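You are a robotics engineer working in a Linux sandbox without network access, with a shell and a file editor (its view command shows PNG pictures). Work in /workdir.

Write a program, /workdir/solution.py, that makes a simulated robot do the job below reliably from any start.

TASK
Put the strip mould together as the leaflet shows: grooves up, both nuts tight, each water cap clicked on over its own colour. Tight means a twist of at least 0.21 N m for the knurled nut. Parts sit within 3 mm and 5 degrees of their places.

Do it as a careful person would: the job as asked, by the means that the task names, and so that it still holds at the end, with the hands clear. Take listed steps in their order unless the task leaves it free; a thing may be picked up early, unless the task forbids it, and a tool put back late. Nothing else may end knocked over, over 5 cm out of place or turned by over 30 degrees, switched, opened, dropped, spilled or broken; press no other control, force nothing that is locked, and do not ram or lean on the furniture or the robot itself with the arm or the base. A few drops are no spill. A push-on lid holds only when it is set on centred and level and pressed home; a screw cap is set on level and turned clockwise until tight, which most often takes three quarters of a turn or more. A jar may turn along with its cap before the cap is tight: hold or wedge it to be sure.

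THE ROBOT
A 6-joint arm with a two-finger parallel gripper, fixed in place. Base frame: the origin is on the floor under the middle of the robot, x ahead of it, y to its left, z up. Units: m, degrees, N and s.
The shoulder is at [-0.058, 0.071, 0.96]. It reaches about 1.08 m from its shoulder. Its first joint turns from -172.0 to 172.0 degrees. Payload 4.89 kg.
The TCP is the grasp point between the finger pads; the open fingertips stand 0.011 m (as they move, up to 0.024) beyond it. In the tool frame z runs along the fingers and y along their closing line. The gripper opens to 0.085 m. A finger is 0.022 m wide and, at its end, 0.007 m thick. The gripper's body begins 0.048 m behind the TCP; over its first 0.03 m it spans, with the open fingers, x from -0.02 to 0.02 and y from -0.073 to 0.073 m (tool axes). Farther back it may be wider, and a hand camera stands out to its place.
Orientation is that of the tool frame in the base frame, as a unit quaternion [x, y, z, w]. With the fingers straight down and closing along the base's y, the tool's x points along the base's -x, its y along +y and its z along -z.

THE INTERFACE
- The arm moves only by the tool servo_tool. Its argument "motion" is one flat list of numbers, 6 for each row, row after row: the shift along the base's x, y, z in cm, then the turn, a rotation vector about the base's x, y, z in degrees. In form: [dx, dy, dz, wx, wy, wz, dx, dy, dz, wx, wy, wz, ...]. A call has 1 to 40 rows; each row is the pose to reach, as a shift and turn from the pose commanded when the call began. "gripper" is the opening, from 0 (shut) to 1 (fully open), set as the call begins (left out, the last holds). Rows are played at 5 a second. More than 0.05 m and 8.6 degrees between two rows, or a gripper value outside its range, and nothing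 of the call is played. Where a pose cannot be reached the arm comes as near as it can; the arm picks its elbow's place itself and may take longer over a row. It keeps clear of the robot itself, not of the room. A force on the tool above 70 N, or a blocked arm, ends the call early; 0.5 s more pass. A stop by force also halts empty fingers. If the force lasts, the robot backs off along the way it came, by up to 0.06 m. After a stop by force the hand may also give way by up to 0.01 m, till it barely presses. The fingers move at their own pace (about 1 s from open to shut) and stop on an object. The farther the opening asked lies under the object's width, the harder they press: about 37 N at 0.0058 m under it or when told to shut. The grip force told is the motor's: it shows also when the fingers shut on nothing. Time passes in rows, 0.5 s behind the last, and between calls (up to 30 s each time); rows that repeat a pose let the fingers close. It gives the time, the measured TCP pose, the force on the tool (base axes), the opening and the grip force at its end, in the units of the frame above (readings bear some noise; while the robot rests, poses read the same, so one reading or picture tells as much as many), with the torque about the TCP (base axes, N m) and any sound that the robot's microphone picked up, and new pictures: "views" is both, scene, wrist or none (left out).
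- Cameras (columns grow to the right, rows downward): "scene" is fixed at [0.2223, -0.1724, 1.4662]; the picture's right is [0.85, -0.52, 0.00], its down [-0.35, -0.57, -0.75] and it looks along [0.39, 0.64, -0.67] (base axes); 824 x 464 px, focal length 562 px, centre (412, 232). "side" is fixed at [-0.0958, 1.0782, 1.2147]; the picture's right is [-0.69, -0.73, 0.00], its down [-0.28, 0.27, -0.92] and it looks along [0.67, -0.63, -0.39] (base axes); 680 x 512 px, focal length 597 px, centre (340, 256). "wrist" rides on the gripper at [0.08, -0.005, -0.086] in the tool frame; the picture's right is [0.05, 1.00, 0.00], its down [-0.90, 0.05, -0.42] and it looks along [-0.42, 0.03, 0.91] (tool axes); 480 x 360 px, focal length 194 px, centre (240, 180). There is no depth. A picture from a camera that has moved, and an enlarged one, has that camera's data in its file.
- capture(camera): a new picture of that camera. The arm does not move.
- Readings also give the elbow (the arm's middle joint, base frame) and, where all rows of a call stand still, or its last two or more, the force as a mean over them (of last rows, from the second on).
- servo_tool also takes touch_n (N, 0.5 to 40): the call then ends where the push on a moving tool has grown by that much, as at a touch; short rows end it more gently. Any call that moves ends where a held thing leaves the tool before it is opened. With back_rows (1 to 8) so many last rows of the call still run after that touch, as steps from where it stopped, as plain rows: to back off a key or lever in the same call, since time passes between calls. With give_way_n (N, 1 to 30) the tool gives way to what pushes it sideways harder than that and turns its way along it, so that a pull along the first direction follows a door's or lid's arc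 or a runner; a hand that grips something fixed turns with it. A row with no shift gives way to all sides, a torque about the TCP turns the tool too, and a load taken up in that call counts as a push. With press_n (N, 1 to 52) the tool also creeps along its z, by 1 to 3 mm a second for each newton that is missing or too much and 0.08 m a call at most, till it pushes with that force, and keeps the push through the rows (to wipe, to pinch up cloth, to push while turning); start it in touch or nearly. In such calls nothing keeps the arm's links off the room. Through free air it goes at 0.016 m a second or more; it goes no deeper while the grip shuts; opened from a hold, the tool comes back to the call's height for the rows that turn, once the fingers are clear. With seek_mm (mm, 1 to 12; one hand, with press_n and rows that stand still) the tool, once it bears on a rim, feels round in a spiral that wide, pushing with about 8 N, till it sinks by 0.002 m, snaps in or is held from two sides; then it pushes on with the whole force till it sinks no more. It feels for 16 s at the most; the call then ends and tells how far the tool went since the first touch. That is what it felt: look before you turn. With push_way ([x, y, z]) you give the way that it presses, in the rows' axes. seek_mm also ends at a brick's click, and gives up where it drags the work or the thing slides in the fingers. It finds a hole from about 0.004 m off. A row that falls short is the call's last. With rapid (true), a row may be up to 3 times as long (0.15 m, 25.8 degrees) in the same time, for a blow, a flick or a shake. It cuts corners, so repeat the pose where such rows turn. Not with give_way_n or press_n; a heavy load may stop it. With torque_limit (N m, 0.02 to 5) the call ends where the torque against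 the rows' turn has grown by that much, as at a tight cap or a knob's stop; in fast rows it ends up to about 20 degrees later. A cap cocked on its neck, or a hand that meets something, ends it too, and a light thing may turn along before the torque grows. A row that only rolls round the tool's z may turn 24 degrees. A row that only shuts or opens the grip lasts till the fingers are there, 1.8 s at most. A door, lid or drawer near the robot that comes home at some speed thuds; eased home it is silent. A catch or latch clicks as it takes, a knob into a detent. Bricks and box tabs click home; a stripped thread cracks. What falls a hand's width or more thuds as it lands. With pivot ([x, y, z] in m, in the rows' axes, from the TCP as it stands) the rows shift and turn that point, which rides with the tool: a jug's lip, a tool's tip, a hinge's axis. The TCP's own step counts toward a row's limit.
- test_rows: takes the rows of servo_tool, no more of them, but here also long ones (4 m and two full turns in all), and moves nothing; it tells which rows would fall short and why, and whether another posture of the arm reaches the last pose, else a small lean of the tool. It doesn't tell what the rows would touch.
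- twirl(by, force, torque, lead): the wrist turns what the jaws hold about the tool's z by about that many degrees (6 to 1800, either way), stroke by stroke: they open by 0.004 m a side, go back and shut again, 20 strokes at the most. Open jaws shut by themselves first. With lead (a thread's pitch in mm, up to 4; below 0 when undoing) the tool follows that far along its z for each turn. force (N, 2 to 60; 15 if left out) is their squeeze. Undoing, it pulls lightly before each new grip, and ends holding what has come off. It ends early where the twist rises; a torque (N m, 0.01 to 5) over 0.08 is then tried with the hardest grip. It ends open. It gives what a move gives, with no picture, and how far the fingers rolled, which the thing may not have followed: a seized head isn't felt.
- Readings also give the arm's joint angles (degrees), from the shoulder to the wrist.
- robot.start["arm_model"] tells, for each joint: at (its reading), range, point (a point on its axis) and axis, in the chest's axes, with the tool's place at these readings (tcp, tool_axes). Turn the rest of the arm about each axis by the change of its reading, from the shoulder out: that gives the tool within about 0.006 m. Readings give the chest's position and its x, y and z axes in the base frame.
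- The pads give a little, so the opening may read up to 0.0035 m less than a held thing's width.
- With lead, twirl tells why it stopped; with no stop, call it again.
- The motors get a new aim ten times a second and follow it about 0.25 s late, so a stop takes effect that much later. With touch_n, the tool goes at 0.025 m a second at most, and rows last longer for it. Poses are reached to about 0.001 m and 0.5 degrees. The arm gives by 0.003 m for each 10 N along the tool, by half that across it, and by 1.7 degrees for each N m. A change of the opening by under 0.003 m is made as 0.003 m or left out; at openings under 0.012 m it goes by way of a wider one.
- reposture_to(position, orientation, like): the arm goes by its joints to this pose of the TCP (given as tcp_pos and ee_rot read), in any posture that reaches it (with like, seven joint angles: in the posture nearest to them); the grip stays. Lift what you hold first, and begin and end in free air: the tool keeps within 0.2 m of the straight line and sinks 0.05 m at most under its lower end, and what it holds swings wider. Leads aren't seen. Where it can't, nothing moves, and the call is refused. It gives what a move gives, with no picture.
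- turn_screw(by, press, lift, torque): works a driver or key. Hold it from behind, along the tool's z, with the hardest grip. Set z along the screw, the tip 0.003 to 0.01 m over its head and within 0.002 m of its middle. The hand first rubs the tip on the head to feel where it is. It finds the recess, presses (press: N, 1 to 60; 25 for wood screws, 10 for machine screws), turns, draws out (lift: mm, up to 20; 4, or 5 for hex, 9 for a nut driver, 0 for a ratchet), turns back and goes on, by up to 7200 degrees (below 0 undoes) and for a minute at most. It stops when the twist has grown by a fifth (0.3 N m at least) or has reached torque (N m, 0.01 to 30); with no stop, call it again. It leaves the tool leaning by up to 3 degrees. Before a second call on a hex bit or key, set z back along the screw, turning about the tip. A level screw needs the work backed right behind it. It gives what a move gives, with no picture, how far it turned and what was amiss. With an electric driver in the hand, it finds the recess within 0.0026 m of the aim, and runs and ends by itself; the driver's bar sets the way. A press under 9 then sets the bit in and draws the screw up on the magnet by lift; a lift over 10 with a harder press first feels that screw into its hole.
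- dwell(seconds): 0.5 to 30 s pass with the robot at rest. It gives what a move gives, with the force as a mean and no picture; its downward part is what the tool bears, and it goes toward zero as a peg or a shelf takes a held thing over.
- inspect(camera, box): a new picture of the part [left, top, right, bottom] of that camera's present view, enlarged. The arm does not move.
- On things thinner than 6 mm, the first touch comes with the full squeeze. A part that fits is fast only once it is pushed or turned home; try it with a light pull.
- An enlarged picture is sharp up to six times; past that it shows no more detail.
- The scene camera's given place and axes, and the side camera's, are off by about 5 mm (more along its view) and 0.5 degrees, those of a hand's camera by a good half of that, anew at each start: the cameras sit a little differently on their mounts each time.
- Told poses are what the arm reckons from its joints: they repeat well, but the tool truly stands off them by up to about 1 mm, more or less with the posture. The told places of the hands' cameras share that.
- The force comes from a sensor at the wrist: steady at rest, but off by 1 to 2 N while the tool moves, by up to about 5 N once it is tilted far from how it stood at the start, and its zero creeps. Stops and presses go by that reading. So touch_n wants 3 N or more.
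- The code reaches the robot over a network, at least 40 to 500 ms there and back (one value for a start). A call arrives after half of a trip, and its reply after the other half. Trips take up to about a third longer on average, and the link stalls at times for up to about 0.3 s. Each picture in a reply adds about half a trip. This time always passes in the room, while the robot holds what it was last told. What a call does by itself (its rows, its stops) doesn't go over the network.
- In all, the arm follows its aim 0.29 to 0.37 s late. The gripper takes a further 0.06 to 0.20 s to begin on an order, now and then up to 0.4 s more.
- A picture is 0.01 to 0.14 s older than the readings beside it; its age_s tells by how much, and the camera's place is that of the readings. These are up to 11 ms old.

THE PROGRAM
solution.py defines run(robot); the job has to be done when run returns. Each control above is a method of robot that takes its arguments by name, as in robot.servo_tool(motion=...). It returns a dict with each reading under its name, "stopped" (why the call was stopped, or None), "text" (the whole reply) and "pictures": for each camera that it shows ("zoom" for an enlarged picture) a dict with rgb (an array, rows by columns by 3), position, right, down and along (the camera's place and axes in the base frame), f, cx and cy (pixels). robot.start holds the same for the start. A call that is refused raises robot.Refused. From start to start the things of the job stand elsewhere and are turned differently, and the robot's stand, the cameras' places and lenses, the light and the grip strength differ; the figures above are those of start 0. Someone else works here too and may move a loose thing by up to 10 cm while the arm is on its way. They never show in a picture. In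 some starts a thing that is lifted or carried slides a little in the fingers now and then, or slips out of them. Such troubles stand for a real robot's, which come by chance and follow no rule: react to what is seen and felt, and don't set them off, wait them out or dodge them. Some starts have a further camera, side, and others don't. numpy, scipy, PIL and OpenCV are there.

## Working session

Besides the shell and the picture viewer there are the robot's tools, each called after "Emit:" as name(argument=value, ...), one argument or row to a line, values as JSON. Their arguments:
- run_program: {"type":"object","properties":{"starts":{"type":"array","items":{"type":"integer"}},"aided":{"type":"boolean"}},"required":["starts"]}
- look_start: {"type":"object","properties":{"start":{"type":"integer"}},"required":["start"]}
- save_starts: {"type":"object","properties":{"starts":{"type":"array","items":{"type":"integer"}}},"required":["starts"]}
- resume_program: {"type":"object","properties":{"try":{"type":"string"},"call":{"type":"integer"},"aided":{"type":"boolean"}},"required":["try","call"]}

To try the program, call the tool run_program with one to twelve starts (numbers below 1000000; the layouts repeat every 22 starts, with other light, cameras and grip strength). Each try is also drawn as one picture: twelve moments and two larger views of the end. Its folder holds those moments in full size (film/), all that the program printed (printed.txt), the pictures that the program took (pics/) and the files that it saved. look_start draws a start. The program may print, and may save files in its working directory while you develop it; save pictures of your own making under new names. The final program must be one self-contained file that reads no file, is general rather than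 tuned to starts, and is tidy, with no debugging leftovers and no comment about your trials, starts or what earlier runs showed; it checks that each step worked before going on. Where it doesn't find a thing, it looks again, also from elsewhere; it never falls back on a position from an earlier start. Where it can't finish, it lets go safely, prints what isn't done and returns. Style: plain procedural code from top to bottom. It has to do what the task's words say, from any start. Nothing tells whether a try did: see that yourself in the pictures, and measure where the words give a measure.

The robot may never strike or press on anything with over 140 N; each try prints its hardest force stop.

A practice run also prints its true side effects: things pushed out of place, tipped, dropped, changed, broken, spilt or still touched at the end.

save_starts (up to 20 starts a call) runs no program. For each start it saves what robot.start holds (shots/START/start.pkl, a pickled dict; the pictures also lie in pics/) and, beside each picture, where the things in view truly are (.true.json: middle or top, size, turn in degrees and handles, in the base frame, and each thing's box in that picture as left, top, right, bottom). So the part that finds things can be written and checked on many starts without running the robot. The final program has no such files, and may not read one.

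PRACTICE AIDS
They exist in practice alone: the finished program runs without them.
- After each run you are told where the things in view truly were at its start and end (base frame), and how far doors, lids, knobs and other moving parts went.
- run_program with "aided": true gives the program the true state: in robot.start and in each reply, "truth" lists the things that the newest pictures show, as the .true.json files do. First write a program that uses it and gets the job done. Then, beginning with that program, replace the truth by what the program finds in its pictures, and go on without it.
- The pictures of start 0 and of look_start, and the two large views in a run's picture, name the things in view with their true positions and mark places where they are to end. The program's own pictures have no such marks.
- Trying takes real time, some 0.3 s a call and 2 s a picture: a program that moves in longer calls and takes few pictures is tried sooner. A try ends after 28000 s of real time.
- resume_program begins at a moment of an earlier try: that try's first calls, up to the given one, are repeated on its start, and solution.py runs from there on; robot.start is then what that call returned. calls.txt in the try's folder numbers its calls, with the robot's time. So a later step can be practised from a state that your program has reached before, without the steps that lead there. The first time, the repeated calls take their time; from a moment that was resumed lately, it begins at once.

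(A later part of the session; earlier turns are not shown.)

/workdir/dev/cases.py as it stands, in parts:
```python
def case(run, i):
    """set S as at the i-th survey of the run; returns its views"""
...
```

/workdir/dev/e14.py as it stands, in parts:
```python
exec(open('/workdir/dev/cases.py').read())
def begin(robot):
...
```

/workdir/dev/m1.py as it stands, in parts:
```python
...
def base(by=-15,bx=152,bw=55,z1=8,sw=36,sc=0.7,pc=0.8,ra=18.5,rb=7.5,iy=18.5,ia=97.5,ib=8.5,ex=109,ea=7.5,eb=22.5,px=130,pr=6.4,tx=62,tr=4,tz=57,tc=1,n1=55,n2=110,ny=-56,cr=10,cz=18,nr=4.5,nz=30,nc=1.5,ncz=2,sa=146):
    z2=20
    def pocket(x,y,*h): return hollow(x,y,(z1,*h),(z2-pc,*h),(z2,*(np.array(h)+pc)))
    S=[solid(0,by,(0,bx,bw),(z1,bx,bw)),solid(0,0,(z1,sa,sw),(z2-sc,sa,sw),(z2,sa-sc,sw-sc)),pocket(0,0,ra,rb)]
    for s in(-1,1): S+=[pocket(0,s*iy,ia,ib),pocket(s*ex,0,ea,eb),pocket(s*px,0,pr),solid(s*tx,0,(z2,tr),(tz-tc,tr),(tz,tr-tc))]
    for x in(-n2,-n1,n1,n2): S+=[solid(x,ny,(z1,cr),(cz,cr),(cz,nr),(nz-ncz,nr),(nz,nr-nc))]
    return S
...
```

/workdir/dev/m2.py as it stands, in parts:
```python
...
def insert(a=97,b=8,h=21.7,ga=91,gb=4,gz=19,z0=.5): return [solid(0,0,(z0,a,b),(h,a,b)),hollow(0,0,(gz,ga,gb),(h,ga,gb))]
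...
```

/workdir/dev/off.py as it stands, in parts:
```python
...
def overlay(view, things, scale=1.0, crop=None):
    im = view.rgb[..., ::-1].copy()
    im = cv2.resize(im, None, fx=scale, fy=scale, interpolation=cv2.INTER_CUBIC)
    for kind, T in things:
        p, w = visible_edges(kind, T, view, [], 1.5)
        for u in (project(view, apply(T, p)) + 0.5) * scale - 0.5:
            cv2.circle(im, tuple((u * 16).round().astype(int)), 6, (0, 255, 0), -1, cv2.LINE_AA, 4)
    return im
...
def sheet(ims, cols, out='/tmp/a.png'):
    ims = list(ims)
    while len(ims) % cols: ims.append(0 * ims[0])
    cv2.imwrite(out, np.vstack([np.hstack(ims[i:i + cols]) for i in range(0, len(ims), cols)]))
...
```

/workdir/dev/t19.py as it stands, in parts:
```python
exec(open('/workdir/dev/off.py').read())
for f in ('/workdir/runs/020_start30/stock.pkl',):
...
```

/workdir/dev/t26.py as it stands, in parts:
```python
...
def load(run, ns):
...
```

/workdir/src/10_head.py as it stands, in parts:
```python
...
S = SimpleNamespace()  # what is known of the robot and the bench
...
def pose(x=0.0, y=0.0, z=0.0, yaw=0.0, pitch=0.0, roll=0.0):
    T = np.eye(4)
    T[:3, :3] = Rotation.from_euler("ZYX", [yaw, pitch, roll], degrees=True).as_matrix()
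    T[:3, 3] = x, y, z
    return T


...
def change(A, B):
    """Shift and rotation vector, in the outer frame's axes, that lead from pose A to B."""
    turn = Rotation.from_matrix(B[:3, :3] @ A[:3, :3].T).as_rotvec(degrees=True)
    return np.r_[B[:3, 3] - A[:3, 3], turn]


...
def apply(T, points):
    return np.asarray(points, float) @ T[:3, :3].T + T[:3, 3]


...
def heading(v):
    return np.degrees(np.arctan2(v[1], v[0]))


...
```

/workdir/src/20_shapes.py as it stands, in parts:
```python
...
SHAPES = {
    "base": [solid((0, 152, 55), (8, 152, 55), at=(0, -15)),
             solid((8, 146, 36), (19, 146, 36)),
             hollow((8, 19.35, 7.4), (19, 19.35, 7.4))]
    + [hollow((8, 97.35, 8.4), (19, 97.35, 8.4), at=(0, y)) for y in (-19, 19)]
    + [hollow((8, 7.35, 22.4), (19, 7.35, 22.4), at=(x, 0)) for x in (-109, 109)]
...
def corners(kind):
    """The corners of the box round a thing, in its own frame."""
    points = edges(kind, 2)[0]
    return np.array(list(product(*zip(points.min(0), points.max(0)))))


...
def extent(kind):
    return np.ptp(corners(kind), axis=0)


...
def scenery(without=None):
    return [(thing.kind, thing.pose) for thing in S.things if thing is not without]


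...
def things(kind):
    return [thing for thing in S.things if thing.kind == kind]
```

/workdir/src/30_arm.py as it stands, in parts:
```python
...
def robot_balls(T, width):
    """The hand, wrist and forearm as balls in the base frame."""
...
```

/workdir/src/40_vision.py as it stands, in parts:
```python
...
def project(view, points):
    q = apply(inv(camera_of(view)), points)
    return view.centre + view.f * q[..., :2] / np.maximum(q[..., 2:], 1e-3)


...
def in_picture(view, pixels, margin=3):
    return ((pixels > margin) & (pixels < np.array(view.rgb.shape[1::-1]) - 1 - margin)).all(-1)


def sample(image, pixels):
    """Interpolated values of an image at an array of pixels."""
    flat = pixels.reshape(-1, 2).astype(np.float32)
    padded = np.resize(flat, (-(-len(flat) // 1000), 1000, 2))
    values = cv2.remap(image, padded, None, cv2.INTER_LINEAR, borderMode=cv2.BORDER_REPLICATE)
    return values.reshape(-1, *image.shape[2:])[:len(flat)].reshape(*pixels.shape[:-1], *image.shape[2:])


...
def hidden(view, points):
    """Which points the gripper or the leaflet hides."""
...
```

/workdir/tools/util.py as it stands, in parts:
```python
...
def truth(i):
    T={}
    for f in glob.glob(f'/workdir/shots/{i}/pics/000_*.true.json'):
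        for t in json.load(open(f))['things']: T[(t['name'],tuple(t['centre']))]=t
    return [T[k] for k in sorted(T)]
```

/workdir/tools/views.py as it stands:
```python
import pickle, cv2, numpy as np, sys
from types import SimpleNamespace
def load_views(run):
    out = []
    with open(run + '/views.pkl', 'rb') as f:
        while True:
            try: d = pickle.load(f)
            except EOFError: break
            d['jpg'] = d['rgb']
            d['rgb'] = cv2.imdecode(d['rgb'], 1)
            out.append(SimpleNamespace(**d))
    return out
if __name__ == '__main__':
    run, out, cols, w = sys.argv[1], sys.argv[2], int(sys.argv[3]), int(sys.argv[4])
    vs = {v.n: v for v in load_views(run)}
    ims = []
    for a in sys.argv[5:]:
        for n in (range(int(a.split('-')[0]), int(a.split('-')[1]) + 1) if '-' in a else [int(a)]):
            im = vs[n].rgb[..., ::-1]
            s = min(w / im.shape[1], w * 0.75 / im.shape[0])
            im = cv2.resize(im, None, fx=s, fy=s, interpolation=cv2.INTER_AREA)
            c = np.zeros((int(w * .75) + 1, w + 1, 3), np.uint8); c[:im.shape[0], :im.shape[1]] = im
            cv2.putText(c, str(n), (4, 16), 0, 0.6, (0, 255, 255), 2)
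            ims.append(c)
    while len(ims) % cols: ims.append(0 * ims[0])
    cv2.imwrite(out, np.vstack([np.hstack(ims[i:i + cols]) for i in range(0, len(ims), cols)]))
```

```bash
cd /workdir && sed -n 683,790p runs/035_start106/dev.log | cut -c1-420
```

```text
===== sprue bush [0. 0.]
   plan 0 10.556
   travel height 112.873 stops 1 2
      mv t=1061 n=19 {'gripper': 0.392} p [360.3 149.   86.6] err [-0.22  0.61 -0.57 -0.14 -0.22 -0.14] F [-0.2 -0.2 -0.6] T [-0.01 -0.01  0.01] w 32.9 g 0
      view 118 (360, 480) f 960 real 2361
   there sprue bush 0.014 [-5.9   8.24  0.    0.    0.    0.  ]
TROUBLE the sprue bush is not where it was
      mv t=1063 n=5 {} p [360.3 149.   86.7] err [-0.21  0.58 -0.44 -0.13 -0.21 -0.14] F [-0.1 -0.3 -0.5] T [0.   0.   0.01] w 32.9 g 0
      mv t=1065 n=4 {} p [360.5 148.5 117. ] err [ 0.04  0.05 -0.12 -0.12 -0.2  -0.13] F [ 0.2  0.1 -0.4] T [-0.04  0.04 -0.01] w 32.9 g 0
   travel height 150.0 stops 1 1
      mv t=1069 n=14 {} p [368.1 -68.6 200.1] err [ 0.14 -0.15  0.07  0.13  0.02 -0.12] F [ 0.3 -0.3 -0.5] T [ 0.02  0.05 -0.01] w 32.9 g 0
      mv t=1070 n=4 {'gripper': 1.0} p [367.9 -68.8 279.5] err [-0.05 -0.35 -0.53  0.24  0.01 -0.12] F [ 0.1 -0.1 -0.3] T [-0.01  0.01 -0.02] w 85.1 g 0
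      mv t=1072 n=4 {} p [329.2  30.3 279.9] err [-0.48  0.3  -0.13 -0.    0.11  0.3 ] F [ 0.5 -0.5 -0.1] T [ 0.07  0.07 -0.01] w 85.1 g 0
      view 119 (1080, 1440) f 480 real 2372
      mv t=1079 n=7 {} p [ 329.5 -170.3  279.5] err [-0.12 -0.31 -0.53  0.11  0.12  0.18] F [ 0.2  0.1 -0.2] T [-0.04  0.05 -0.01] w 85.1 g 0
      view 120 (1080, 1440) f 480 real 2378
      mv t=1085 n=7 {} p [ 109.3 -170.2  279.5] err [-0.39 -0.29 -0.53 -0.    0.11  0.18] F [ 0.1 -0.4  0. ] T [0.03 0.03 0.  ] w 85.1 g 0
      view 121 (1080, 1440) f 480 real 2383
      mv t=1092 n=7 {} p [-110.5 -169.6  280.2] err [-0.18  0.26  0.17  0.23 -0.11 -0.16] F [ 0.6 -0.4 -0.3] T [ 0.03  0.09 -0.01] w 85.1 g 0
      view 122 (1080, 1440) f 480 real 2390
      mv t=1098 n=7 {} p [-330.3 -169.7  279.3] err [ 0.07  0.21 -0.73  0.12 -0.11  0.3 ] F [ 0.8 -0.1 -0.1] T [-0.01  0.13  0.  ] w 85.1 g 0
      view 123 (1080, 1440) f 480 real 2401
      mv t=1104 n=5 {} p [-240.   -63.8  279.8] err [ 0.49 -0.04 -0.23  0.11  0.   -0.28] F [ 0.3 -0.7  0.4] T [0.07 0.04 0.  ] w 85.1 g 0
      view 124 (1080, 1440) f 480 real 2407
      mv t=1111 n=8 {} p [ -0.1 -30.2 279.2] err [ 0.24 -0.31 -0.83 -0.01  0.23  0.18] F [ 1.  -0.2 -0.2] T [ 0.    0.16 -0.01] w 85.1 g 0
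      view 125 (1080, 1440) f 480 real 2413
   follow base 0.69 [-0.27  0.32  0.    0.    0.   -0.04]
   still rack 0.572 [-0.1  0.   0.   0.   0.   0.1]
   still red cap 0.749 [-0.1 -0.   0.   0.   0.   0. ]
   still red cap 0.729 [-0.1  0.   0.   0.   0.   0. ]
   still blue cap 0.752 [-0.1  0.   0.   0.   0.   0. ]
   still blue cap 0.789 [-0.  0.  0.  0.  0.  0.]
   still locating ring 0.619 [-0.1 -0.1  0.   0.   0.   0. ]
   still knurled nut 0.675 [-0. -0.  0.  0.  0.  0.]
   still knurled nut 0.627 [-0.2 -0.   0.   0.   0.   0. ]
   lump sprue bush 0.548 0.455 [362.1 217.3  11.1] [-0. -0. -1.] False
   lump sprue bush 0.257 0.236 [120.8 -41.4  26.4] [ 0.03 -0.89  0.46] True
   lump sprue bush 0.256 0.237 [-120.7  -32.5   46.6] [-0.41 -0.75 -0.52] False
   lump sprue bush 0.167 0.118 [-0.1  0.2 32.7] [ 0.02  0.03 -1.  ] True
   lump sprue bush 0.2 0.01 [358.5 154.7  11.1] [ 0.  0. -1.] True
   travel height 150.0 stops 1 2
      mv t=1153 n=34 {'gripper': 1.0} p [391.9 218.9 111.2] err [-0.06 -0.12  0.02  0.16  0.01  0.  ] F [ 0.1 -0.2 -0.5] T [0.01 0.02 0.  ] w 85.1 g 0
      view 126 (360, 480) f 960 real 2584
   travel height 111.15 stops 1 1
      mv t=1158 n=19 {'gripper': 1.0} p [356.3 188.  111.2] err [ 0.3   0.08  0.02  0.11 -0.12  0.18] F [ 0.6  0.3 -0.3] T [-0.06  0.12 -0.01] w 85.1 g 0
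      view 127 (360, 480) f 960 real 2587
   travel height 111.15 stops 1 2
      mv t=1166 n=35 {'gripper': 1.0} p [359.3 211.9 110. ] err [-0.68 -5.34 -1.18 -0.1  -0.24  0.34] F [ -0.8 -12.5   6.9] T [ 0.61 -0.02 -0.02] w 85.1 g 0 stops so far: 1, the hardest at 106 N stopped in row 34: the force on the tool passed its limit at 106 N (the readings are from after the stop); the commanded pose is now the measured one
TROUBLE the arm was stopped on its way
      mv t=1168 n=5 {} p [359.6 212.1 109.9] err [ 0.29  0.22 -0.1   0.12 -0.11  0.  ] F [-0.6 -2.1 -0.3] T [ 0.19 -0.06  0.04] w 85.1 g 0 stops so far: 1, the hardest at 106 N
      mv t=1170 n=4 {} p [360.  212.2 140.5] err [0.57 0.13 0.6  0.11 0.12 0.  ] F [ 0.1 -1.   0.1] T [ 0.14 -0.   -0.02] w 85.1 g 0 stops so far: 1, the hardest at 106 N
   travel height 150.0 stops 1 1
      mv t=1174 n=15 {} p [369.6 -68.6 199.6] err [ 0.04 -0.72 -0.43 -0.3   0.15 -0.  ] F [ 0.5 -0.1 -0.5] T [-0.02  0.09 -0.01] w 85.1 g 0 stops so far: 1, the hardest at 106 N
      mv t=1176 n=4 {'gripper': 1.0} p [369.6 -68.8 279.7] err [ 0.04 -0.68 -0.33 -0.2   0.1  -0.  ] F [ 0.3  0.1 -0.8] T [-0.03  0.06 -0.02] w 85.1 g 0 stops so far: 1, the hardest at 106 N
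      mv t=1181 n=24 {} p [329.6  30.4 279.5] err [-0.35 -0.2  -0.53  0.24 -0.34 -0.16] F [-0.2  0.4  0.3] T [-0.06 -0.04 -0.01] w 85.1 g 0 stops so far: 1, the hardest at 106 N
      view 128 (1080, 1440) f 480 real 2603
      mv t=1188 n=6 {} p [ 330.2 -169.4  279.3] err [ 0.16  0.01 -0.73  0.24 -0.34  0.41] F [ 0.4  0.4 -0.2] T [-0.07  0.06 -0.01] w 85.1 g 0 stops so far: 1, the hardest at 106 N
      view 129 (1080, 1440) f 480 real 2609
      mv t=1194 n=7 {} p [ 109.6 -169.5  280.2] err [-0.51  0.11  0.17 -0.    0.   -0.28] F [ 0.5 -0.7 -0.4] T [0.09 0.09 0.  ] w 85.1 g 0 stops so far: 1, the hardest at 106 N
      view 130 (1080, 1440) f 480 real 2615
      mv t=1201 n=7 {} p [-110.1 -170.1  280.1] err [-0.14 -0.44  0.07  0.11  0.    0.18] F [ 0.7 -0.3 -0.5] T [0.03 0.1  0.  ] w 85.1 g 0 stops so far: 1, the hardest at 106 N
      view 131 (1080, 1440) f 480 real 2622
      mv t=1207 n=7 {} p [-329.8 -169.4  280. ] err [ 0.16  0.42 -0.03  0.12 -0.34  0.18] F [ 0.4  0.  -0.5] T [-0.    0.05  0.  ] w 85.1 g 0 stops so far: 1, the hardest at 106 N
      view 132 (1080, 1440) f 480 real 2628
      mv t=1214 n=5 {} p [-239.6  -63.1  279.7] err [ 0.46  0.56 -0.33  0.01 -0.23 -0.28] F [-0.1 -0.2 -0.3] T [ 0.02 -0.01  0.  ] w 85.1 g 0 stops so far: 1, the hardest at 106 N
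      view 133 (1080, 1440) f 480 real 2635
      mv t=1220 n=8 {} p [  0.  -29.4 279.9] err [ 0.01  0.18 -0.13 -0.01  0.34 -0.16] F [ 0.4  0.1 -0.5] T [-0.04  0.05  0.  ] w 85.1 g 0 stops so far: 1, the hardest at 106 N
      view 134 (1080, 1440) f 480 real 2641
   follow base 0.696 [0.11 0.19 0.   0.   0.   0.  ]
   still rack 0.541 [-0.2  0.1  0.   0.   0.   0.1]
   still red cap 0.766 [-0.1  0.   0.   0.   0.   0. ]
   still red cap 0.762 [-0.2  0.   0.   0.   0.   0. ]
   still blue cap 0.771 [-0.1  0.2  0.   0.   0.   0. ]
   still blue cap 0.787 [-0.1  0.   0.   0.   0.   0. ]
   still locating ring 0.634 [-0.1  0.   0.   0.   0.   0. ]
   still knurled nut 0.699 [-0.1  0.   0.   0.   0.   0. ]
   still knurled nut 0.628 [-0.1  0.1  0.   0.   0.   0. ]
   still sprue bush 0.483 [-0.2  0.1  0.   0.   0.   0. ]
   pillar -45 0.176
   pillar 0 0.154
   pillar 45 0.173
   STOCK lacking {} [('sprue bush', np.float64(-1.0))]
===== sprue bush [0. 0.]
   bring sprue bush awkward_grips False 48.0 None 4 152.481 [362. 217.] [355.  31.] [-0. -0. -1.] [ 0.7 -0.7 -0. ]
   travel height 150.0 stops 1 2
      mv t=1263 n=40 {'gripper': 0.392} p [380.8 169.5 113.7] err [ 0.52 -0.02  0.03  0.13  0.1   0.26] F [ 1.4 -1.9  2. ] T [-0.02 -0.04  0.11] w 33.1 g 0 stops so far: 1, the hardest at 106 N
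      mv t=1265 n=4 {'gripper': 0.392} p [380.2 170.3  59.3] err [-0.03  0.75  0.17  0.15 -0.    0.22] F [ 1.5 -1.1  1.7] T [-0.07 -0.01  0.14] w 33.1 g 0 stops so far: 1, the hardest at 106 N
      view 135 (360, 480) f 800 real 2840
   there sprue bush 0.809 [0.82 0.77 0.   0.   0.   0.  ]
      mv t=1268 n=11 {'touch_n': 6} p [368.6 204.9  25.3] err [ 0.67 -0.19 -0.37 -0.02  0.07  0.25] F [ 1.6 -0.8  1.3] T [-0.05  0.01  0.15] w 33.1 g 0 stops so far: 1, the hardest at 106 N
      mv t=1270 n=1 {'gripper': 0.0} p [367.9 205.6  25.6] err [-0.07  0.57 -0.07 -0.01  0.05 -0.25] F [ 1.6 -0.9  1.5] T [-0.06 -0.    0.15] w 23.2 g 41 stops so far: 1, the hardest at 106 N
      view 136 (360, 480) f 960 real 2843
   there sprue bush 0.86 [0.21 0.16 0.   0.   0.   0.  ]
   grip -0.134 [-0.27  0.24 -0.41  0.    0.    0.  ]
      mv t=1272 n=2 {} p [367.8 205.7  33.6] err [-0.17  0.63 -0.07 -0.01  0.04 -0.24] F [ 2.  -1.1  0.6] T [-0.    0.06  0.16] w 23.2 g 41 stops so far: 1, the hardest at 106 N
   travel height 52.574 stops 1 1
      mv t=1280 n=36 {} p [357.2  31.3  52.5] err [-0.24 -0.03  0.55 -0.3   0.04  0.01] F [ 2.   1.3 -0.6] T [-0.18  0.22  0.17] w 23.2 g 41 stops so far: 1, the hardest at 106 N
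      mv t=1283 n=10 {'touch_n': 5} p [357.   31.6  25.2] err [-0.46  0.26  1.75 -0.3   0.04  0.01] F [2.2 0.6 1.6] T [-0.13  0.07  0.12] w 23.2 g 41 stops so far: 1, the hardest at 106 N stopped in row 10: the force on the tool changed by as much as was asked; the commanded pose now lies on the row's line, as far along as the tool got
      mv t=1285 n=1 {'gripper': 0.391} p [357.   31.6  25.3] err [-0.46  0.26  0.1  -0.3   0.04  0.01] F [1.8 0.6 1.1] T [-0.17  0.09  0.16] w 33.6 g 0 stops so far: 1, the hardest at 106 N
      mv t=1287 n=5 {} p [387.1  26.5  58.7] err [-0.01  0.02  0.05 -0.24 -0.07 -0.09] F [1.8 0.7 0.5] T [-0.16  0.15  0.11] w 33.6 g 0 stops so far: 1, the hardest at 106 N
   bring sprue bush awkward_grips False 40.0 None 4 106.086 [355.  31.] [343.  33.] [ 0.7 -0.7 -0. ] [0. 0. 1.]
   travel height 110.0 stops 1 1
      mv t=1295 n=35 {'gripper': 0.392} p [296.3  41.   64.7] err [ 0.03 -0.08 -0.49  0.08 -0.12  0.01] F [-1.5 -1.1 -0.4] T [ 0.16 -0.22  0.11] w 33.6 g 0 stops so far: 1, the hardest at 106 N
      view 137 (360, 480) f 800 real 2860
   there sprue bush 0.668 [-0.48  1.7   0.   -0.    0.    0.56]
      mv t=1299 n=10 {'touch_n': 6} p [328.1  37.5  27.2] err [ 0.59  0.1   0.32  0.05  0.01 -0.21] F [-1.4 -1.2 -0.5] T [ 0.15 -0.22  0.11] w 33.6 g 0 stops so far: 1, the hardest at 106 N
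      mv t=1300 n=1 {'gripper': 0.0} p [327.9  37.5  27.5] err [ 0.39  0.19  0.62  0.05  0.01 -0.21] F [-1.5 -1.1 -0.3] T [ 0.15 -0.19  0.1 ] w 22.8 g 41 stops so far: 1, the hardest at 106 N
      view 138 (360, 480) f 960 real 2863
```

```bash
cd /workdir && ls runs/035_start106 runs/035_start106/film | head -50; cat dev/off.py dev/cases.py | head -120
```

```text
runs/035_start106:
calls.txt
dev.log
film
film.png
pics
printed.txt
solution.py
stock.pkl
views.pkl

runs/035_start106/film:
00_0s.png
01_49s.png
02_88s.png
03_207s.png
04_333s.png
05_553s.png
06_797s.png
07_1158s.png
08_1353s.png
09_1803s.png
10_2138s.png
11_2516s.png
"""offline harness: exec(open('dev/off.py').read())"""
import os; os.environ["OMP_NUM_THREADS"] = os.environ["OPENBLAS_NUM_THREADS"] = "1"
import glob, sys, pickle, json
sys.path.insert(0, '/workdir/tools')
from views import load_views
import util
for _f in sorted(glob.glob('/workdir/src/[1-9]*.py')):
    exec(compile(open(_f).read(), _f, 'exec'))
exec(open('/workdir/dev/devhooks.py').read())
def devlog(*a): print(*a)
def restore(run, upto=None):
    k = int(run.split('start')[-1])
    vs = load_views(run)
    v = vs[-1] if upto is None else [v for v in vs if v.n == upto][0]
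    S.__dict__.clear(); S.__dict__.update(v.state)
    if glob.glob(run + '/stock.pkl'): SHAPES['leaflet'] = pickle.load(open(run + '/stock.pkl', 'rb'))[1]['leaflet']
    return k, {v.n: v for v in vs}
def true_things(k):
    out = []
    for t in util.truth(k % 22):
        out.append((t['name'], np.array(t['centre']) * 1000, t))
    return out
def overlay(view, things, scale=1.0, crop=None):
    im = view.rgb[..., ::-1].copy()
    im = cv2.resize(im, None, fx=scale, fy=scale, interpolation=cv2.INTER_CUBIC)
    for kind, T in things:
        p, w = visible_edges(kind, T, view, [], 1.5)
        for u in (project(view, apply(T, p)) + 0.5) * scale - 0.5:
            cv2.circle(im, tuple((u * 16).round().astype(int)), 6, (0, 255, 0), -1, cv2.LINE_AA, 4)
    return im
def crop_overlay(view, kind, T, size=600, extra=(), margin=12, draw=True):
    px = project(view, apply(T, corners(kind)))
    c = (px.min(0) + px.max(0)) / 2; h = np.ptp(px, axis=0).max() / 2 + margin
    s = size / (2 * h)
    M = np.array([[s, 0, -(c[0] - h) * s], [0, s, -(c[1] - h) * s]])
    im = cv2.warpAffine(view.rgb[..., ::-1].copy(), M, (size, size), flags=cv2.INTER_CUBIC)
    if draw:
      for kk, TT in [(kind, T), *extra]:
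        p, w = visible_edges(kk, TT, view, [o for o in [(kind, T), *extra] if o[1] is not TT], max(0.7, 7 / (s * pixels_per_mm(view, T[:3, 3]))))
        for u in project(view, apply(TT, p)) * s + M[:, 2]:
            if abs(u).max() < 2000: cv2.circle(im, tuple((u * 16).round().astype(int)), 8, (0, 255, 0), -1, cv2.LINE_AA, 4)
    cv2.putText(im, str(getattr(view, 'n', '')), (3, 14), 0, 0.5, (0, 255, 255))
    return im
def sheet(ims, cols, out='/tmp/a.png'):
    ims = list(ims)
    while len(ims) % cols: ims.append(0 * ims[0])
    cv2.imwrite(out, np.vstack([np.hstack(ims[i:i + cols]) for i in range(0, len(ims), cols)]))
def surveys_of(vs):
    ns = [n for n in sorted(vs) if vs[n].rgb.shape[:2] == (1080, 1440)]
    return [[vs[n] for n in ns[i:i + 7]] for i in range(0, len(ns) - 6, 7)]
def use_state(view):
    S.__dict__.clear(); S.__dict__.update(pickle.loads(pickle.dumps(view.state))); S.skins = {}; S.ground = []
def events(run_):
    out = []; n = 0
    for l in open(run_ + '/dev.log'):
        w = l.split()
        if w and w[0] == 'view': n = int(w[1])
        if w and w[0] in ('there', 'load', 'seated'): out.append((w[0], ' '.join(w[1:3]), n))
        if w and w[0] == 'base' and n > 5: out.append(('base', 'base', n))
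    return out
def subject(view, kind):
    use_state(view)
    th = S.held or min(things(kind), key=lambda t: norm(t.pose[:3, 3] - apply(S.hand, [0, 0, 50])))
    return th, (S.hand @ S.grip if S.held else th.pose)
def case(run, i):
    """set S as at the i-th survey of the run; returns its views"""
    run = '/workdir/runs/' + run
    vs = {}
    with open(run + '/views.pkl', 'rb') as f:
        while True:
            try: d = pickle.load(f)
            except EOFError: break
            vs[d['n']] = d
    ns = [n for n in sorted(vs) if abs(vs[n]['centre'] - (719.5, 539.5)).max() < 1 and vs[n]['width'] > 80 and vs[n]['hand'] is not None and len(vs[n]['rgb']) > 250000]
    def get(n):
        d = dict(vs[n]); d['rgb'] = cv2.imdecode(d['rgb'], 1); return SimpleNamespace(**d)
    if len(ns) < 7 * i + 7: return None
    d, sh = pickle.load(open(run + '/stock.pkl', 'rb'))
    S.__dict__.clear(); S.__dict__.update(d); SHAPES['leaflet'] = sh['leaflet']
    first = scenery()
    views = [get(n) for n in ns[7 * i:7 * i + 7]]
    S.__dict__.update(views[0].state); S.skins = {}
    S.first_views, S.first_scenery = [get(n) for n in ns[:7]], first
    return views
def assume_fitted(n, lost):
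    """rebuilt runs: the first n steps are done"""
    S.things = [t for t in S.things if t.kind not in [k for k, _ in S.steps[:n]] + [lost]]
    for kind, place in S.steps[:n]: add_thing(kind, S.base @ place); S.things[-1].fitted = True
```

```bash
cd /workdir && cat > dev/t30.py <<'E'
exec(open('/workdir/dev/off.py').read()); exec(open('/workdir/dev/cases.py').read())
run, i = sys.argv[1], int(sys.argv[2])
views = case(run, i)
card = things('leaflet')[0].pose
print(change(np.eye(4), inv(S.base) @ card), extent('leaflet'), S.scale)
ims = [cv2.resize(overlay(v, [('leaflet', card)]), None, fx=0.6, fy=0.6, interpolation=cv2.INTER_AREA) for v in (views[0], views[1], views[6], views[5])]
sheet(ims, 2)
E
python3 dev/t30.py 035_start106 5
```

```text
[ 31.3   70.02   6.   -25.    -0.43   1.94] [471.99  14.86 341.25] 1.061778512928624
```

View /tmp/a.png

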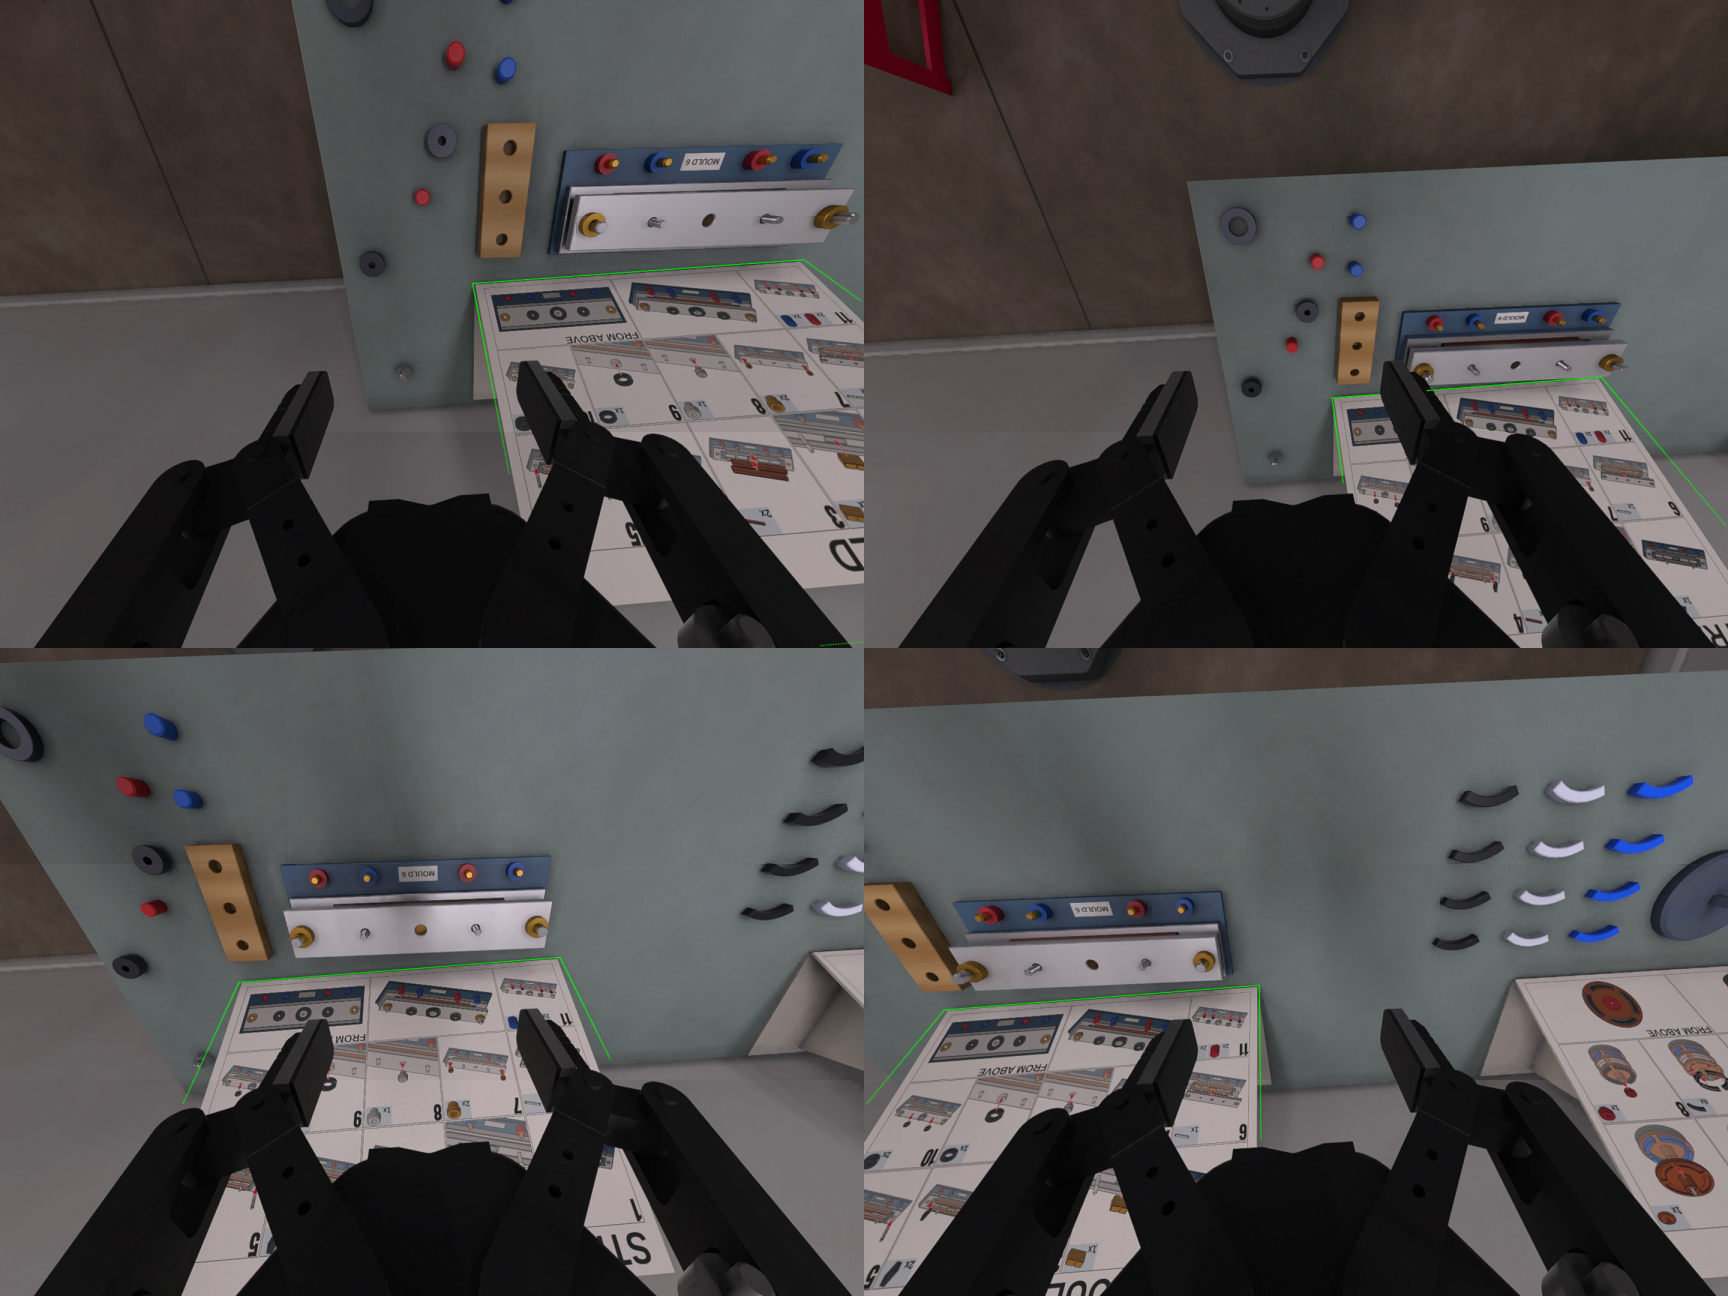

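View /workdir/runs/035_start106/film/07_1158s.png

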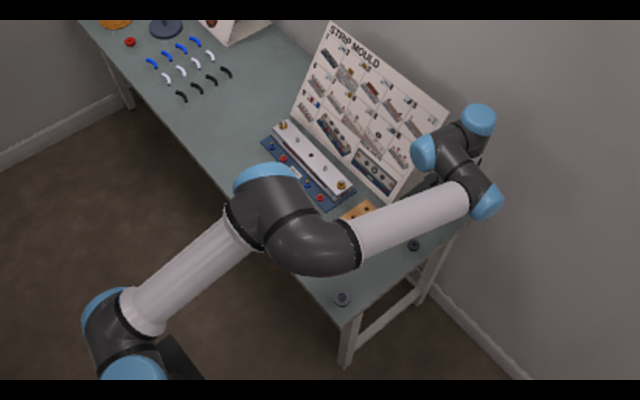

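```bash
cd /workdir && cat tools/util.py | head -60; python3 - <<'E'
import sys; sys.path.insert(0,'tools')
import util, json
for t in util.truth(18): print(json.dumps(t)[:300])
E
ls shots | head -40; ls runs | tail -150 | tr '\n' ' '
```

```text
import json,cv2,numpy as np,glob,pickle
def loadpic(path):
    path=path.replace('.png','').replace('.json','')
    c=json.load(open(path+'.json'))
    c={k:(np.array(v) if isinstance(v,list) else v) for k,v in c.items()}
    c['rgb']=cv2.imread(path+'.png')[:,:,::-1].copy()
    return c
def proj(c,X):
    v=(np.asarray(X)-c['position'])@np.array([c['right'],c['down'],c['along']]).T
    return np.stack([c['cx']+c['f']*v[...,0]/v[...,2],c['cy']+c['f']*v[...,1]/v[...,2]],-1)
def rect(c,O,yaw,xr,yr,res=0.25):
    ex=np.array([np.cos(np.radians(yaw)),np.sin(np.radians(yaw)),0]);ey=np.array([-ex[1],ex[0],0])
    xs=np.arange(xr[0],xr[1],res);ys=np.arange(yr[1],yr[0],-res)
    X=np.array(O)+xs[None,:,None]*ex*1e-3+ys[:,None,None]*ey*1e-3
    uv=(proj(c,X)-0.5).astype(np.float32)
    im=cv2.remap(c['rgb'],uv[...,0],uv[...,1],cv2.INTER_CUBIC)[:,:,::-1].copy()
    for x in range(int(np.ceil(xr[0]/10))*10,xr[1],10):
        u=int((x-xr[0])/res);cv2.line(im,(u,0),(u,8),(0,255,255));cv2.putText(im,str(x),(u-10,20),0,0.35,(0,255,255))
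        for y in range(int(np.ceil(yr[0]/10))*10,yr[1],10):
            v=int((yr[1]-y)/res);cv2.circle(im,(u,v),1,(0,255,0),-1);cv2.putText(im,str(y),(0,v),0,0.35,(0,255,255))
    return im
def truth(i):
    T={}
    for f in glob.glob(f'/workdir/shots/{i}/pics/000_*.true.json'):
        for t in json.load(open(f))['things']: T[(t['name'],tuple(t['centre']))]=t
    return [T[k] for k in sorted(T)]
{"name": "blue water cap", "centre": [0.602, 0.081, 0.75], "size": [0.017, 0.017, 0.02], "yaw": -85.0, "tilt": 0, "foot_top_z": [0.74, 0.76], "box": [441, 298, 449, 310]}
{"name": "cavity insert", "centre": [0.654, 0.551, 0.752], "size": [0.206, 0.017, 0.023], "yaw": -4.0, "tilt": 0, "foot_top_z": [0.74, 0.764], "box": [258, 196, 330, 240]}
{"name": "cavity insert", "centre": [0.671, 0.504, 0.752], "size": [0.206, 0.017, 0.023], "yaw": -5.0, "tilt": 0, "foot_top_z": [0.74, 0.764], "box": [277, 199, 349, 243]}
{"name": "end stop", "centre": [0.624, 0.672, 0.752], "size": [0.015, 0.047, 0.023], "yaw": -16.0, "tilt": 0, "foot_top_z": [0.74, 0.764], "box": [245, 198, 260, 216]}
{"name": "end stop", "centre": [0.772, 0.616, 0.752], "size": [0.015, 0.047, 0.023], "yaw": 122.0, "tilt": 0, "foot_top_z": [0.74, 0.764], "box": [306, 182, 316, 198]}
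{"name": "guide bush", "centre": [0.617, -0.093, 0.751], "size": [0.026, 0.026, 0.021], "yaw": 173.0, "tilt": 0, "foot_top_z": [0.74, 0.762], "box": [520, 326, 535, 343]}
{"name": "guide bush", "centre": [0.806, 0.001, 0.751], "size": [0.026, 0.026, 0.021], "yaw": -136.0, "tilt": 0, "foot_top_z": [0.74, 0.762], "box": [525, 261, 537, 275]}
{"name": "guide pillar", "centre": [0.716, 0.083, 0.775], "size": [0.013, 0.013, 0.061], "yaw": -94.0, "tilt": 0, "foot_top_z": [0.745, 0.805], "box": [472, 252, 480, 274]}
{"name": "guide pillar", "centre": [0.763, 0.08, 0.775], "size": [0.013, 0.013, 0.061], "yaw": -94.0, "tilt": 0, "foot_top_z": [0.745, 0.805], "box": [486, 243, 493, 264]}
{"name": "knurled nut", "centre": [0.656, 0.014, 0.748], "size": [0.032, 0.032, 0.016], "yaw": 46.0, "tilt": 0, "foot_top_z": [0.74, 0.756], "box": [480, 295, 497, 310]}
{"name": "knurled nut", "centre": [0.781, -0.082, 0.748], "size": [0.032, 0.032, 0.016], "yaw": 68.0, "tilt": 0, "foot_top_z": [0.74, 0.756], "box": [554, 282, 570, 296]}
{"name": "locating ring", "centre": [0.536, -0.061, 0.745], "size": [0.043, 0.043, 0.01], "yaw": 84.0, "tilt": 0, "foot_top_z": [0.74, 0.75], "box": [477, 345, 502, 365]}
{"name": "mould base", "centre": [0.742, 0.31, 0.771], "size": [0.323, 0.117, 0.061], "yaw": -93.0, "tilt": 0, "foot_top_z": [0.74, 0.801], "box": [331, 200, 469, 277]}
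{"name": "runner block", "centre": [0.755, 0.728, 0.752], "size": [0.038, 0.015, 0.023], "yaw": 1.0, "tilt": 0, "foot_top_z": [0.74, 0.764], "box": [268, 173, 284, 188]}
{"name": "sprue bush", "centre": [0.886, -0.06, 0.752], "size": [0.023, 0.023, 0.023], "yaw": 178.0, "tilt": 0, "foot_top_z": [0.74, 0.764], "box": [569, 254, 580, 267]}
{"name": "top plate", "centre": [0.613, 0.297, 0.747], "size": [0.31, 0.06, 0.013], "yaw": 86.0, "tilt": 0, "foot_top_z": [0.74, 0.753], "box": [306, 231, 430, 302]}
0
1
10
1000
11
12
13
14
15
16
17
18
19
2
20
21
22
23
3
4
44
45
5
6
7
8
81
82
84
85
87
9
002_start0 004_start0 005_start0 006_start0 008_start0 008_start1 008_start2 009_start12 009_start15 009_start17 009_start3 009_start6 009_start8 010_start10 011_start0 011_start12 011_start2 011_start6 012_start0 012_start1 012_start2 012_start3 012_start4 012_start5 012_start6 012_start7 013_start2 014_start11 014_start13 014_start14 014_start16 014_start18 014_start19 014_start20 014_start21 014_start34 014_start37 014_start39 014_start9 015_start14 016_start14 017_start14 018_start0 018_start12 018_start16 018_start3 019_start0 020_start23 020_start26 020_start30 020_start32 020_start36 020_start43 020_start52 020_start56 020_start59 021_start30 022_start30 023_start30 024_start30 025_start30 026_start26 027_start66 027_start68 027_start69 027_start71 027_start72 027_start73 027_start74 027_start75 027_start77 027_start79 028_start0 028_start10 028_start12 028_start13 028_start16 028_start20 028_start21 028_start3 028_start4 028_start9 029_start80 029_start81 029_start82 029_start83 029_start84 029_start85 029_start86 029_start87 029_start88 029_start89 031_start87 032_start82 033_start84 034_start100 034_start101 034_start90 034_start91 034_start92 034_start93 034_start94 034_start95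 034_start96 034_start97 034_start98 034_start99 035_start102 035_start103 035_start104 035_start105 035_start106 035_start107 035_start108 035_start109 035_start110 035_start111 035_start112 035_start113 
```

```bash
cd /workdir && cat > dev/t31.py <<'E'
exec(open('/workdir/dev/off.py').read())
for run in sorted(glob.glob('/workdir/runs/03[45]_start*'), key=lambda r: int(r.split('start')[1]) % 22):
    d, sh = pickle.load(open(run + '/stock.pkl', 'rb'))
    S.__dict__.clear(); S.__dict__.update(d); SHAPES['leaflet'] = sh['leaflet']
    card = things('leaflet')[0].pose
    C = pose(*card[:3, 3], heading(card[:, 0]))
    deep = max(((apply(inv(C) @ T, corners(k))[:, 1].max(), apply(inv(C), T[:3, 3])[0], k) for k, T in scenery() if k != 'leaflet'))
    best = (-999,)
    with open(run + '/views.pkl', 'rb') as f:
        while True:
            try: v = pickle.load(f)
            except EOFError: break
            if v['hand'] is not None:
                b = robot_balls(v['hand'], v['width']); q = apply(inv(C), b[:, :3]); y = q[:, 1] + b[:, 3]
                best = max(best, (round(y.max()), round(q[y.argmax(), 0]), round(q[y.argmax(), 2]), v['n']))
    print(int(run.split('start')[1]) % 22, run[-12:], 'scale %.2f' % S.scale, 'card', card[:2, 3].round(), 'yaw %.1f' % heading(card[:, 0]), 'base yaw %.1f' % heading(S.base[:, 0]), 'len', extent('leaflet')[0].round(), 'deepest', np.round(deep[:2]), deep[2], 'robot', best)
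E
python3 dev/t31.py
```

```text
0 035_start110 scale 1.00 card [777. 581.] yaw -85.3 base yaw -81.3 len 444.0 deepest [ 29. 300.] guide bush robot (86, 298, 149, 103)
1 035_start111 scale 0.92 card [ 860. -190.] yaw -131.7 base yaw -137.7 len 462.0 deepest [  77. -316.] locating ring robot (124, 358, 198, 175)
2 035_start112 scale 1.02 card [822. 275.] yaw -95.3 base yaw -101.3 len 414.0 deepest [134. 285.] knurled nut robot (26, 222, 176, 60)
2 /034_start90 scale 1.02 card [821. 273.] yaw -95.4 base yaw -101.4 len 414.0 deepest [133. 285.] knurled nut robot (187, 289, 139, 120)
3 035_start113 scale 0.99 card [759. 329.] yaw -93.0 base yaw -93.0 len 448.0 deepest [ 58. 340.] red cap robot (82, -165, 244, 63)
3 /034_start91 scale 0.99 card [761. 329.] yaw -93.0 base yaw -93.0 len 448.0 deepest [ 56. 340.] red cap robot (116, 351, 140, 147)
4 /034_start92 scale 1.02 card [848. 402.] yaw -91.4 base yaw -94.4 len 417.0 deepest [124. 280.] end stop robot (171, 300, 197, 33)
5 /034_start93 scale 1.00 card [836. 479.] yaw -84.1 base yaw -99.1 len 453.0 deepest [118. 294.] red cap robot (122, 296, 91, 121)
6 /034_start94 scale 0.96 card [793. 395.] yaw -86.6 base yaw -83.6 len 419.0 deepest [134. 311.] locating ring robot (182, 320, 136, 129)
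7 /034_start95 scale 1.02 card [772. 433.] yaw -87.8 base yaw -92.8 len 473.0 deepest [132. 322.] locating ring robot (179, 325, 137, 127)
8 /034_start96 scale 1.01 card [732. 491.] yaw -85.1 base yaw -88.1 len 461.0 deepest [  95. -265.] end stop robot (75, 275, 150, 98)
9 /034_start97 scale 1.01 card [758. 343.] yaw -95.3 base yaw -99.3 len 463.0 deepest [ 90. 308.] sprue bush robot (147, 311, 199, 110)
10 /034_start98 scale 1.04 card [709. 415.] yaw -84.6 base yaw -82.6 len 467.0 deepest [ 57. 319.] runner block robot (116, 311, 149, 17)
11 /034_start99 scale 1.03 card [807. 301.] yaw -88.7 base yaw -88.7 len 447.0 deepest [ 68. 252.] knurled nut robot (120, 450, 245, 75)
12 034_start100 scale 0.97 card [780. 440.] yaw -83.4 base yaw -74.4 len 429.0 deepest [132. 277.] red cap robot (192, 282, 190, 182)
13 034_start101 scale 0.99 card [ 662. -191.] yaw -94.4 base yaw -85.4 len 424.0 deepest [123. 326.] locating ring robot (162, 349, 185, 116)
14 035_start102 scale 0.99 card [910. 349.] yaw -97.9 base yaw -104.9 len 419.0 deepest [137. 307.] knurled nut robot (189, 364, 131, 140)
15 035_start103 scale 1.00 card [817. 294.] yaw -95.4 base yaw -89.4 len 451.0 deepest [  78. -325.] end stop robot (112, 267, 118, 113)
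16 035_start104 scale 0.97 card [720. 373.] yaw -89.5 base yaw -83.5 len 443.0 deepest [ 93. 320.] locating ring robot (87, 408, 392, 124)
17 035_start105 scale 0.98 card [742. 470.] yaw -85.0 base yaw -86.0 len 465.0 deepest [107. 254.] blue cap robot (89, 307, 136, 149)
18 035_start106 scale 1.06 card [826. 274.] yaw -91.3 base yaw -93.3 len 472.0 deepest [ 79. 332.] sprue bush robot (210, 372, 150, 126)
19 035_start107 scale 1.05 card [805. 497.] yaw -87.4 base yaw -96.4 len 447.0 deepest [ 48. 375.] locating ring robot (92, 382, 186, 136)
20 035_start108 scale 1.04 card [764. 360.] yaw -94.1 base yaw -90.1 len 440.0 deepest [ 78. 323.] runner block robot (130, 308, 149, 17)
21 035_start109 scale 0.95 card [872. 207.] yaw -97.2 base yaw -88.2 len 452.0 deepest [156. 292.] sprue bush robot (199, 295, 153, 97)
```

```bash
cd /workdir && cat > dev/t32.py <<'E'
exec(open('/workdir/dev/off.py').read()); exec(open('/workdir/dev/cases.py').read())
ims = []
for k in range(92, 114):
    run = glob.glob(f'/workdir/runs/03[45]_start{k}')[0].split('/')[-1]
    views = case(run, 0)
    card = [T for kk, T in S.first_scenery if kk == 'leaflet'][0]
    C = pose(*card[:3, 3], heading(card[:, 0]))
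    xs, ys = np.arange(-600, 600, 2.5), np.arange(350, -50, -2.5)
    out = []
    for z in (S.table, 0.0):
        G = apply(pose(*card[:2, 3], z, heading(card[:, 0])), np.dstack([*np.meshgrid(xs, ys), np.zeros((len(ys), len(xs)))]))
        im = np.zeros(G.shape, np.uint8)
        for v, side in ((views[1], 1), (views[4], -1), (views[0], 1), (views[5], -1)):
            px = project(v, G); ok = in_picture(v, px) & ~hidden(v, G.reshape(-1, 3)).reshape(G.shape[:2]) & (xs[None] * side > 0)
            im[ok] = sample(v.rgb, px)[ok][:, ::-1]
        im = cv2.convertScaleAbs(im, alpha=1.3)
        for y in (0, 100, 200, 300):
            r = int((350 - y) / 2.5); im[r, ::4] = (0, 255, 255)
        out.append(im)
    im = np.vstack(out[:1] + [out[1][:80]]); cv2.putText(im, str(k % 22), (230, 20), 0, 0.6, (0, 0, 255), 2)
    ims.append(cv2.copyMakeBorder(im, 2, 2, 2, 2, cv2.BORDER_CONSTANT, value=(255, 255, 255)))
sheet(ims, 4)
E
python3 dev/t32.py
```

```text
(no output)
```

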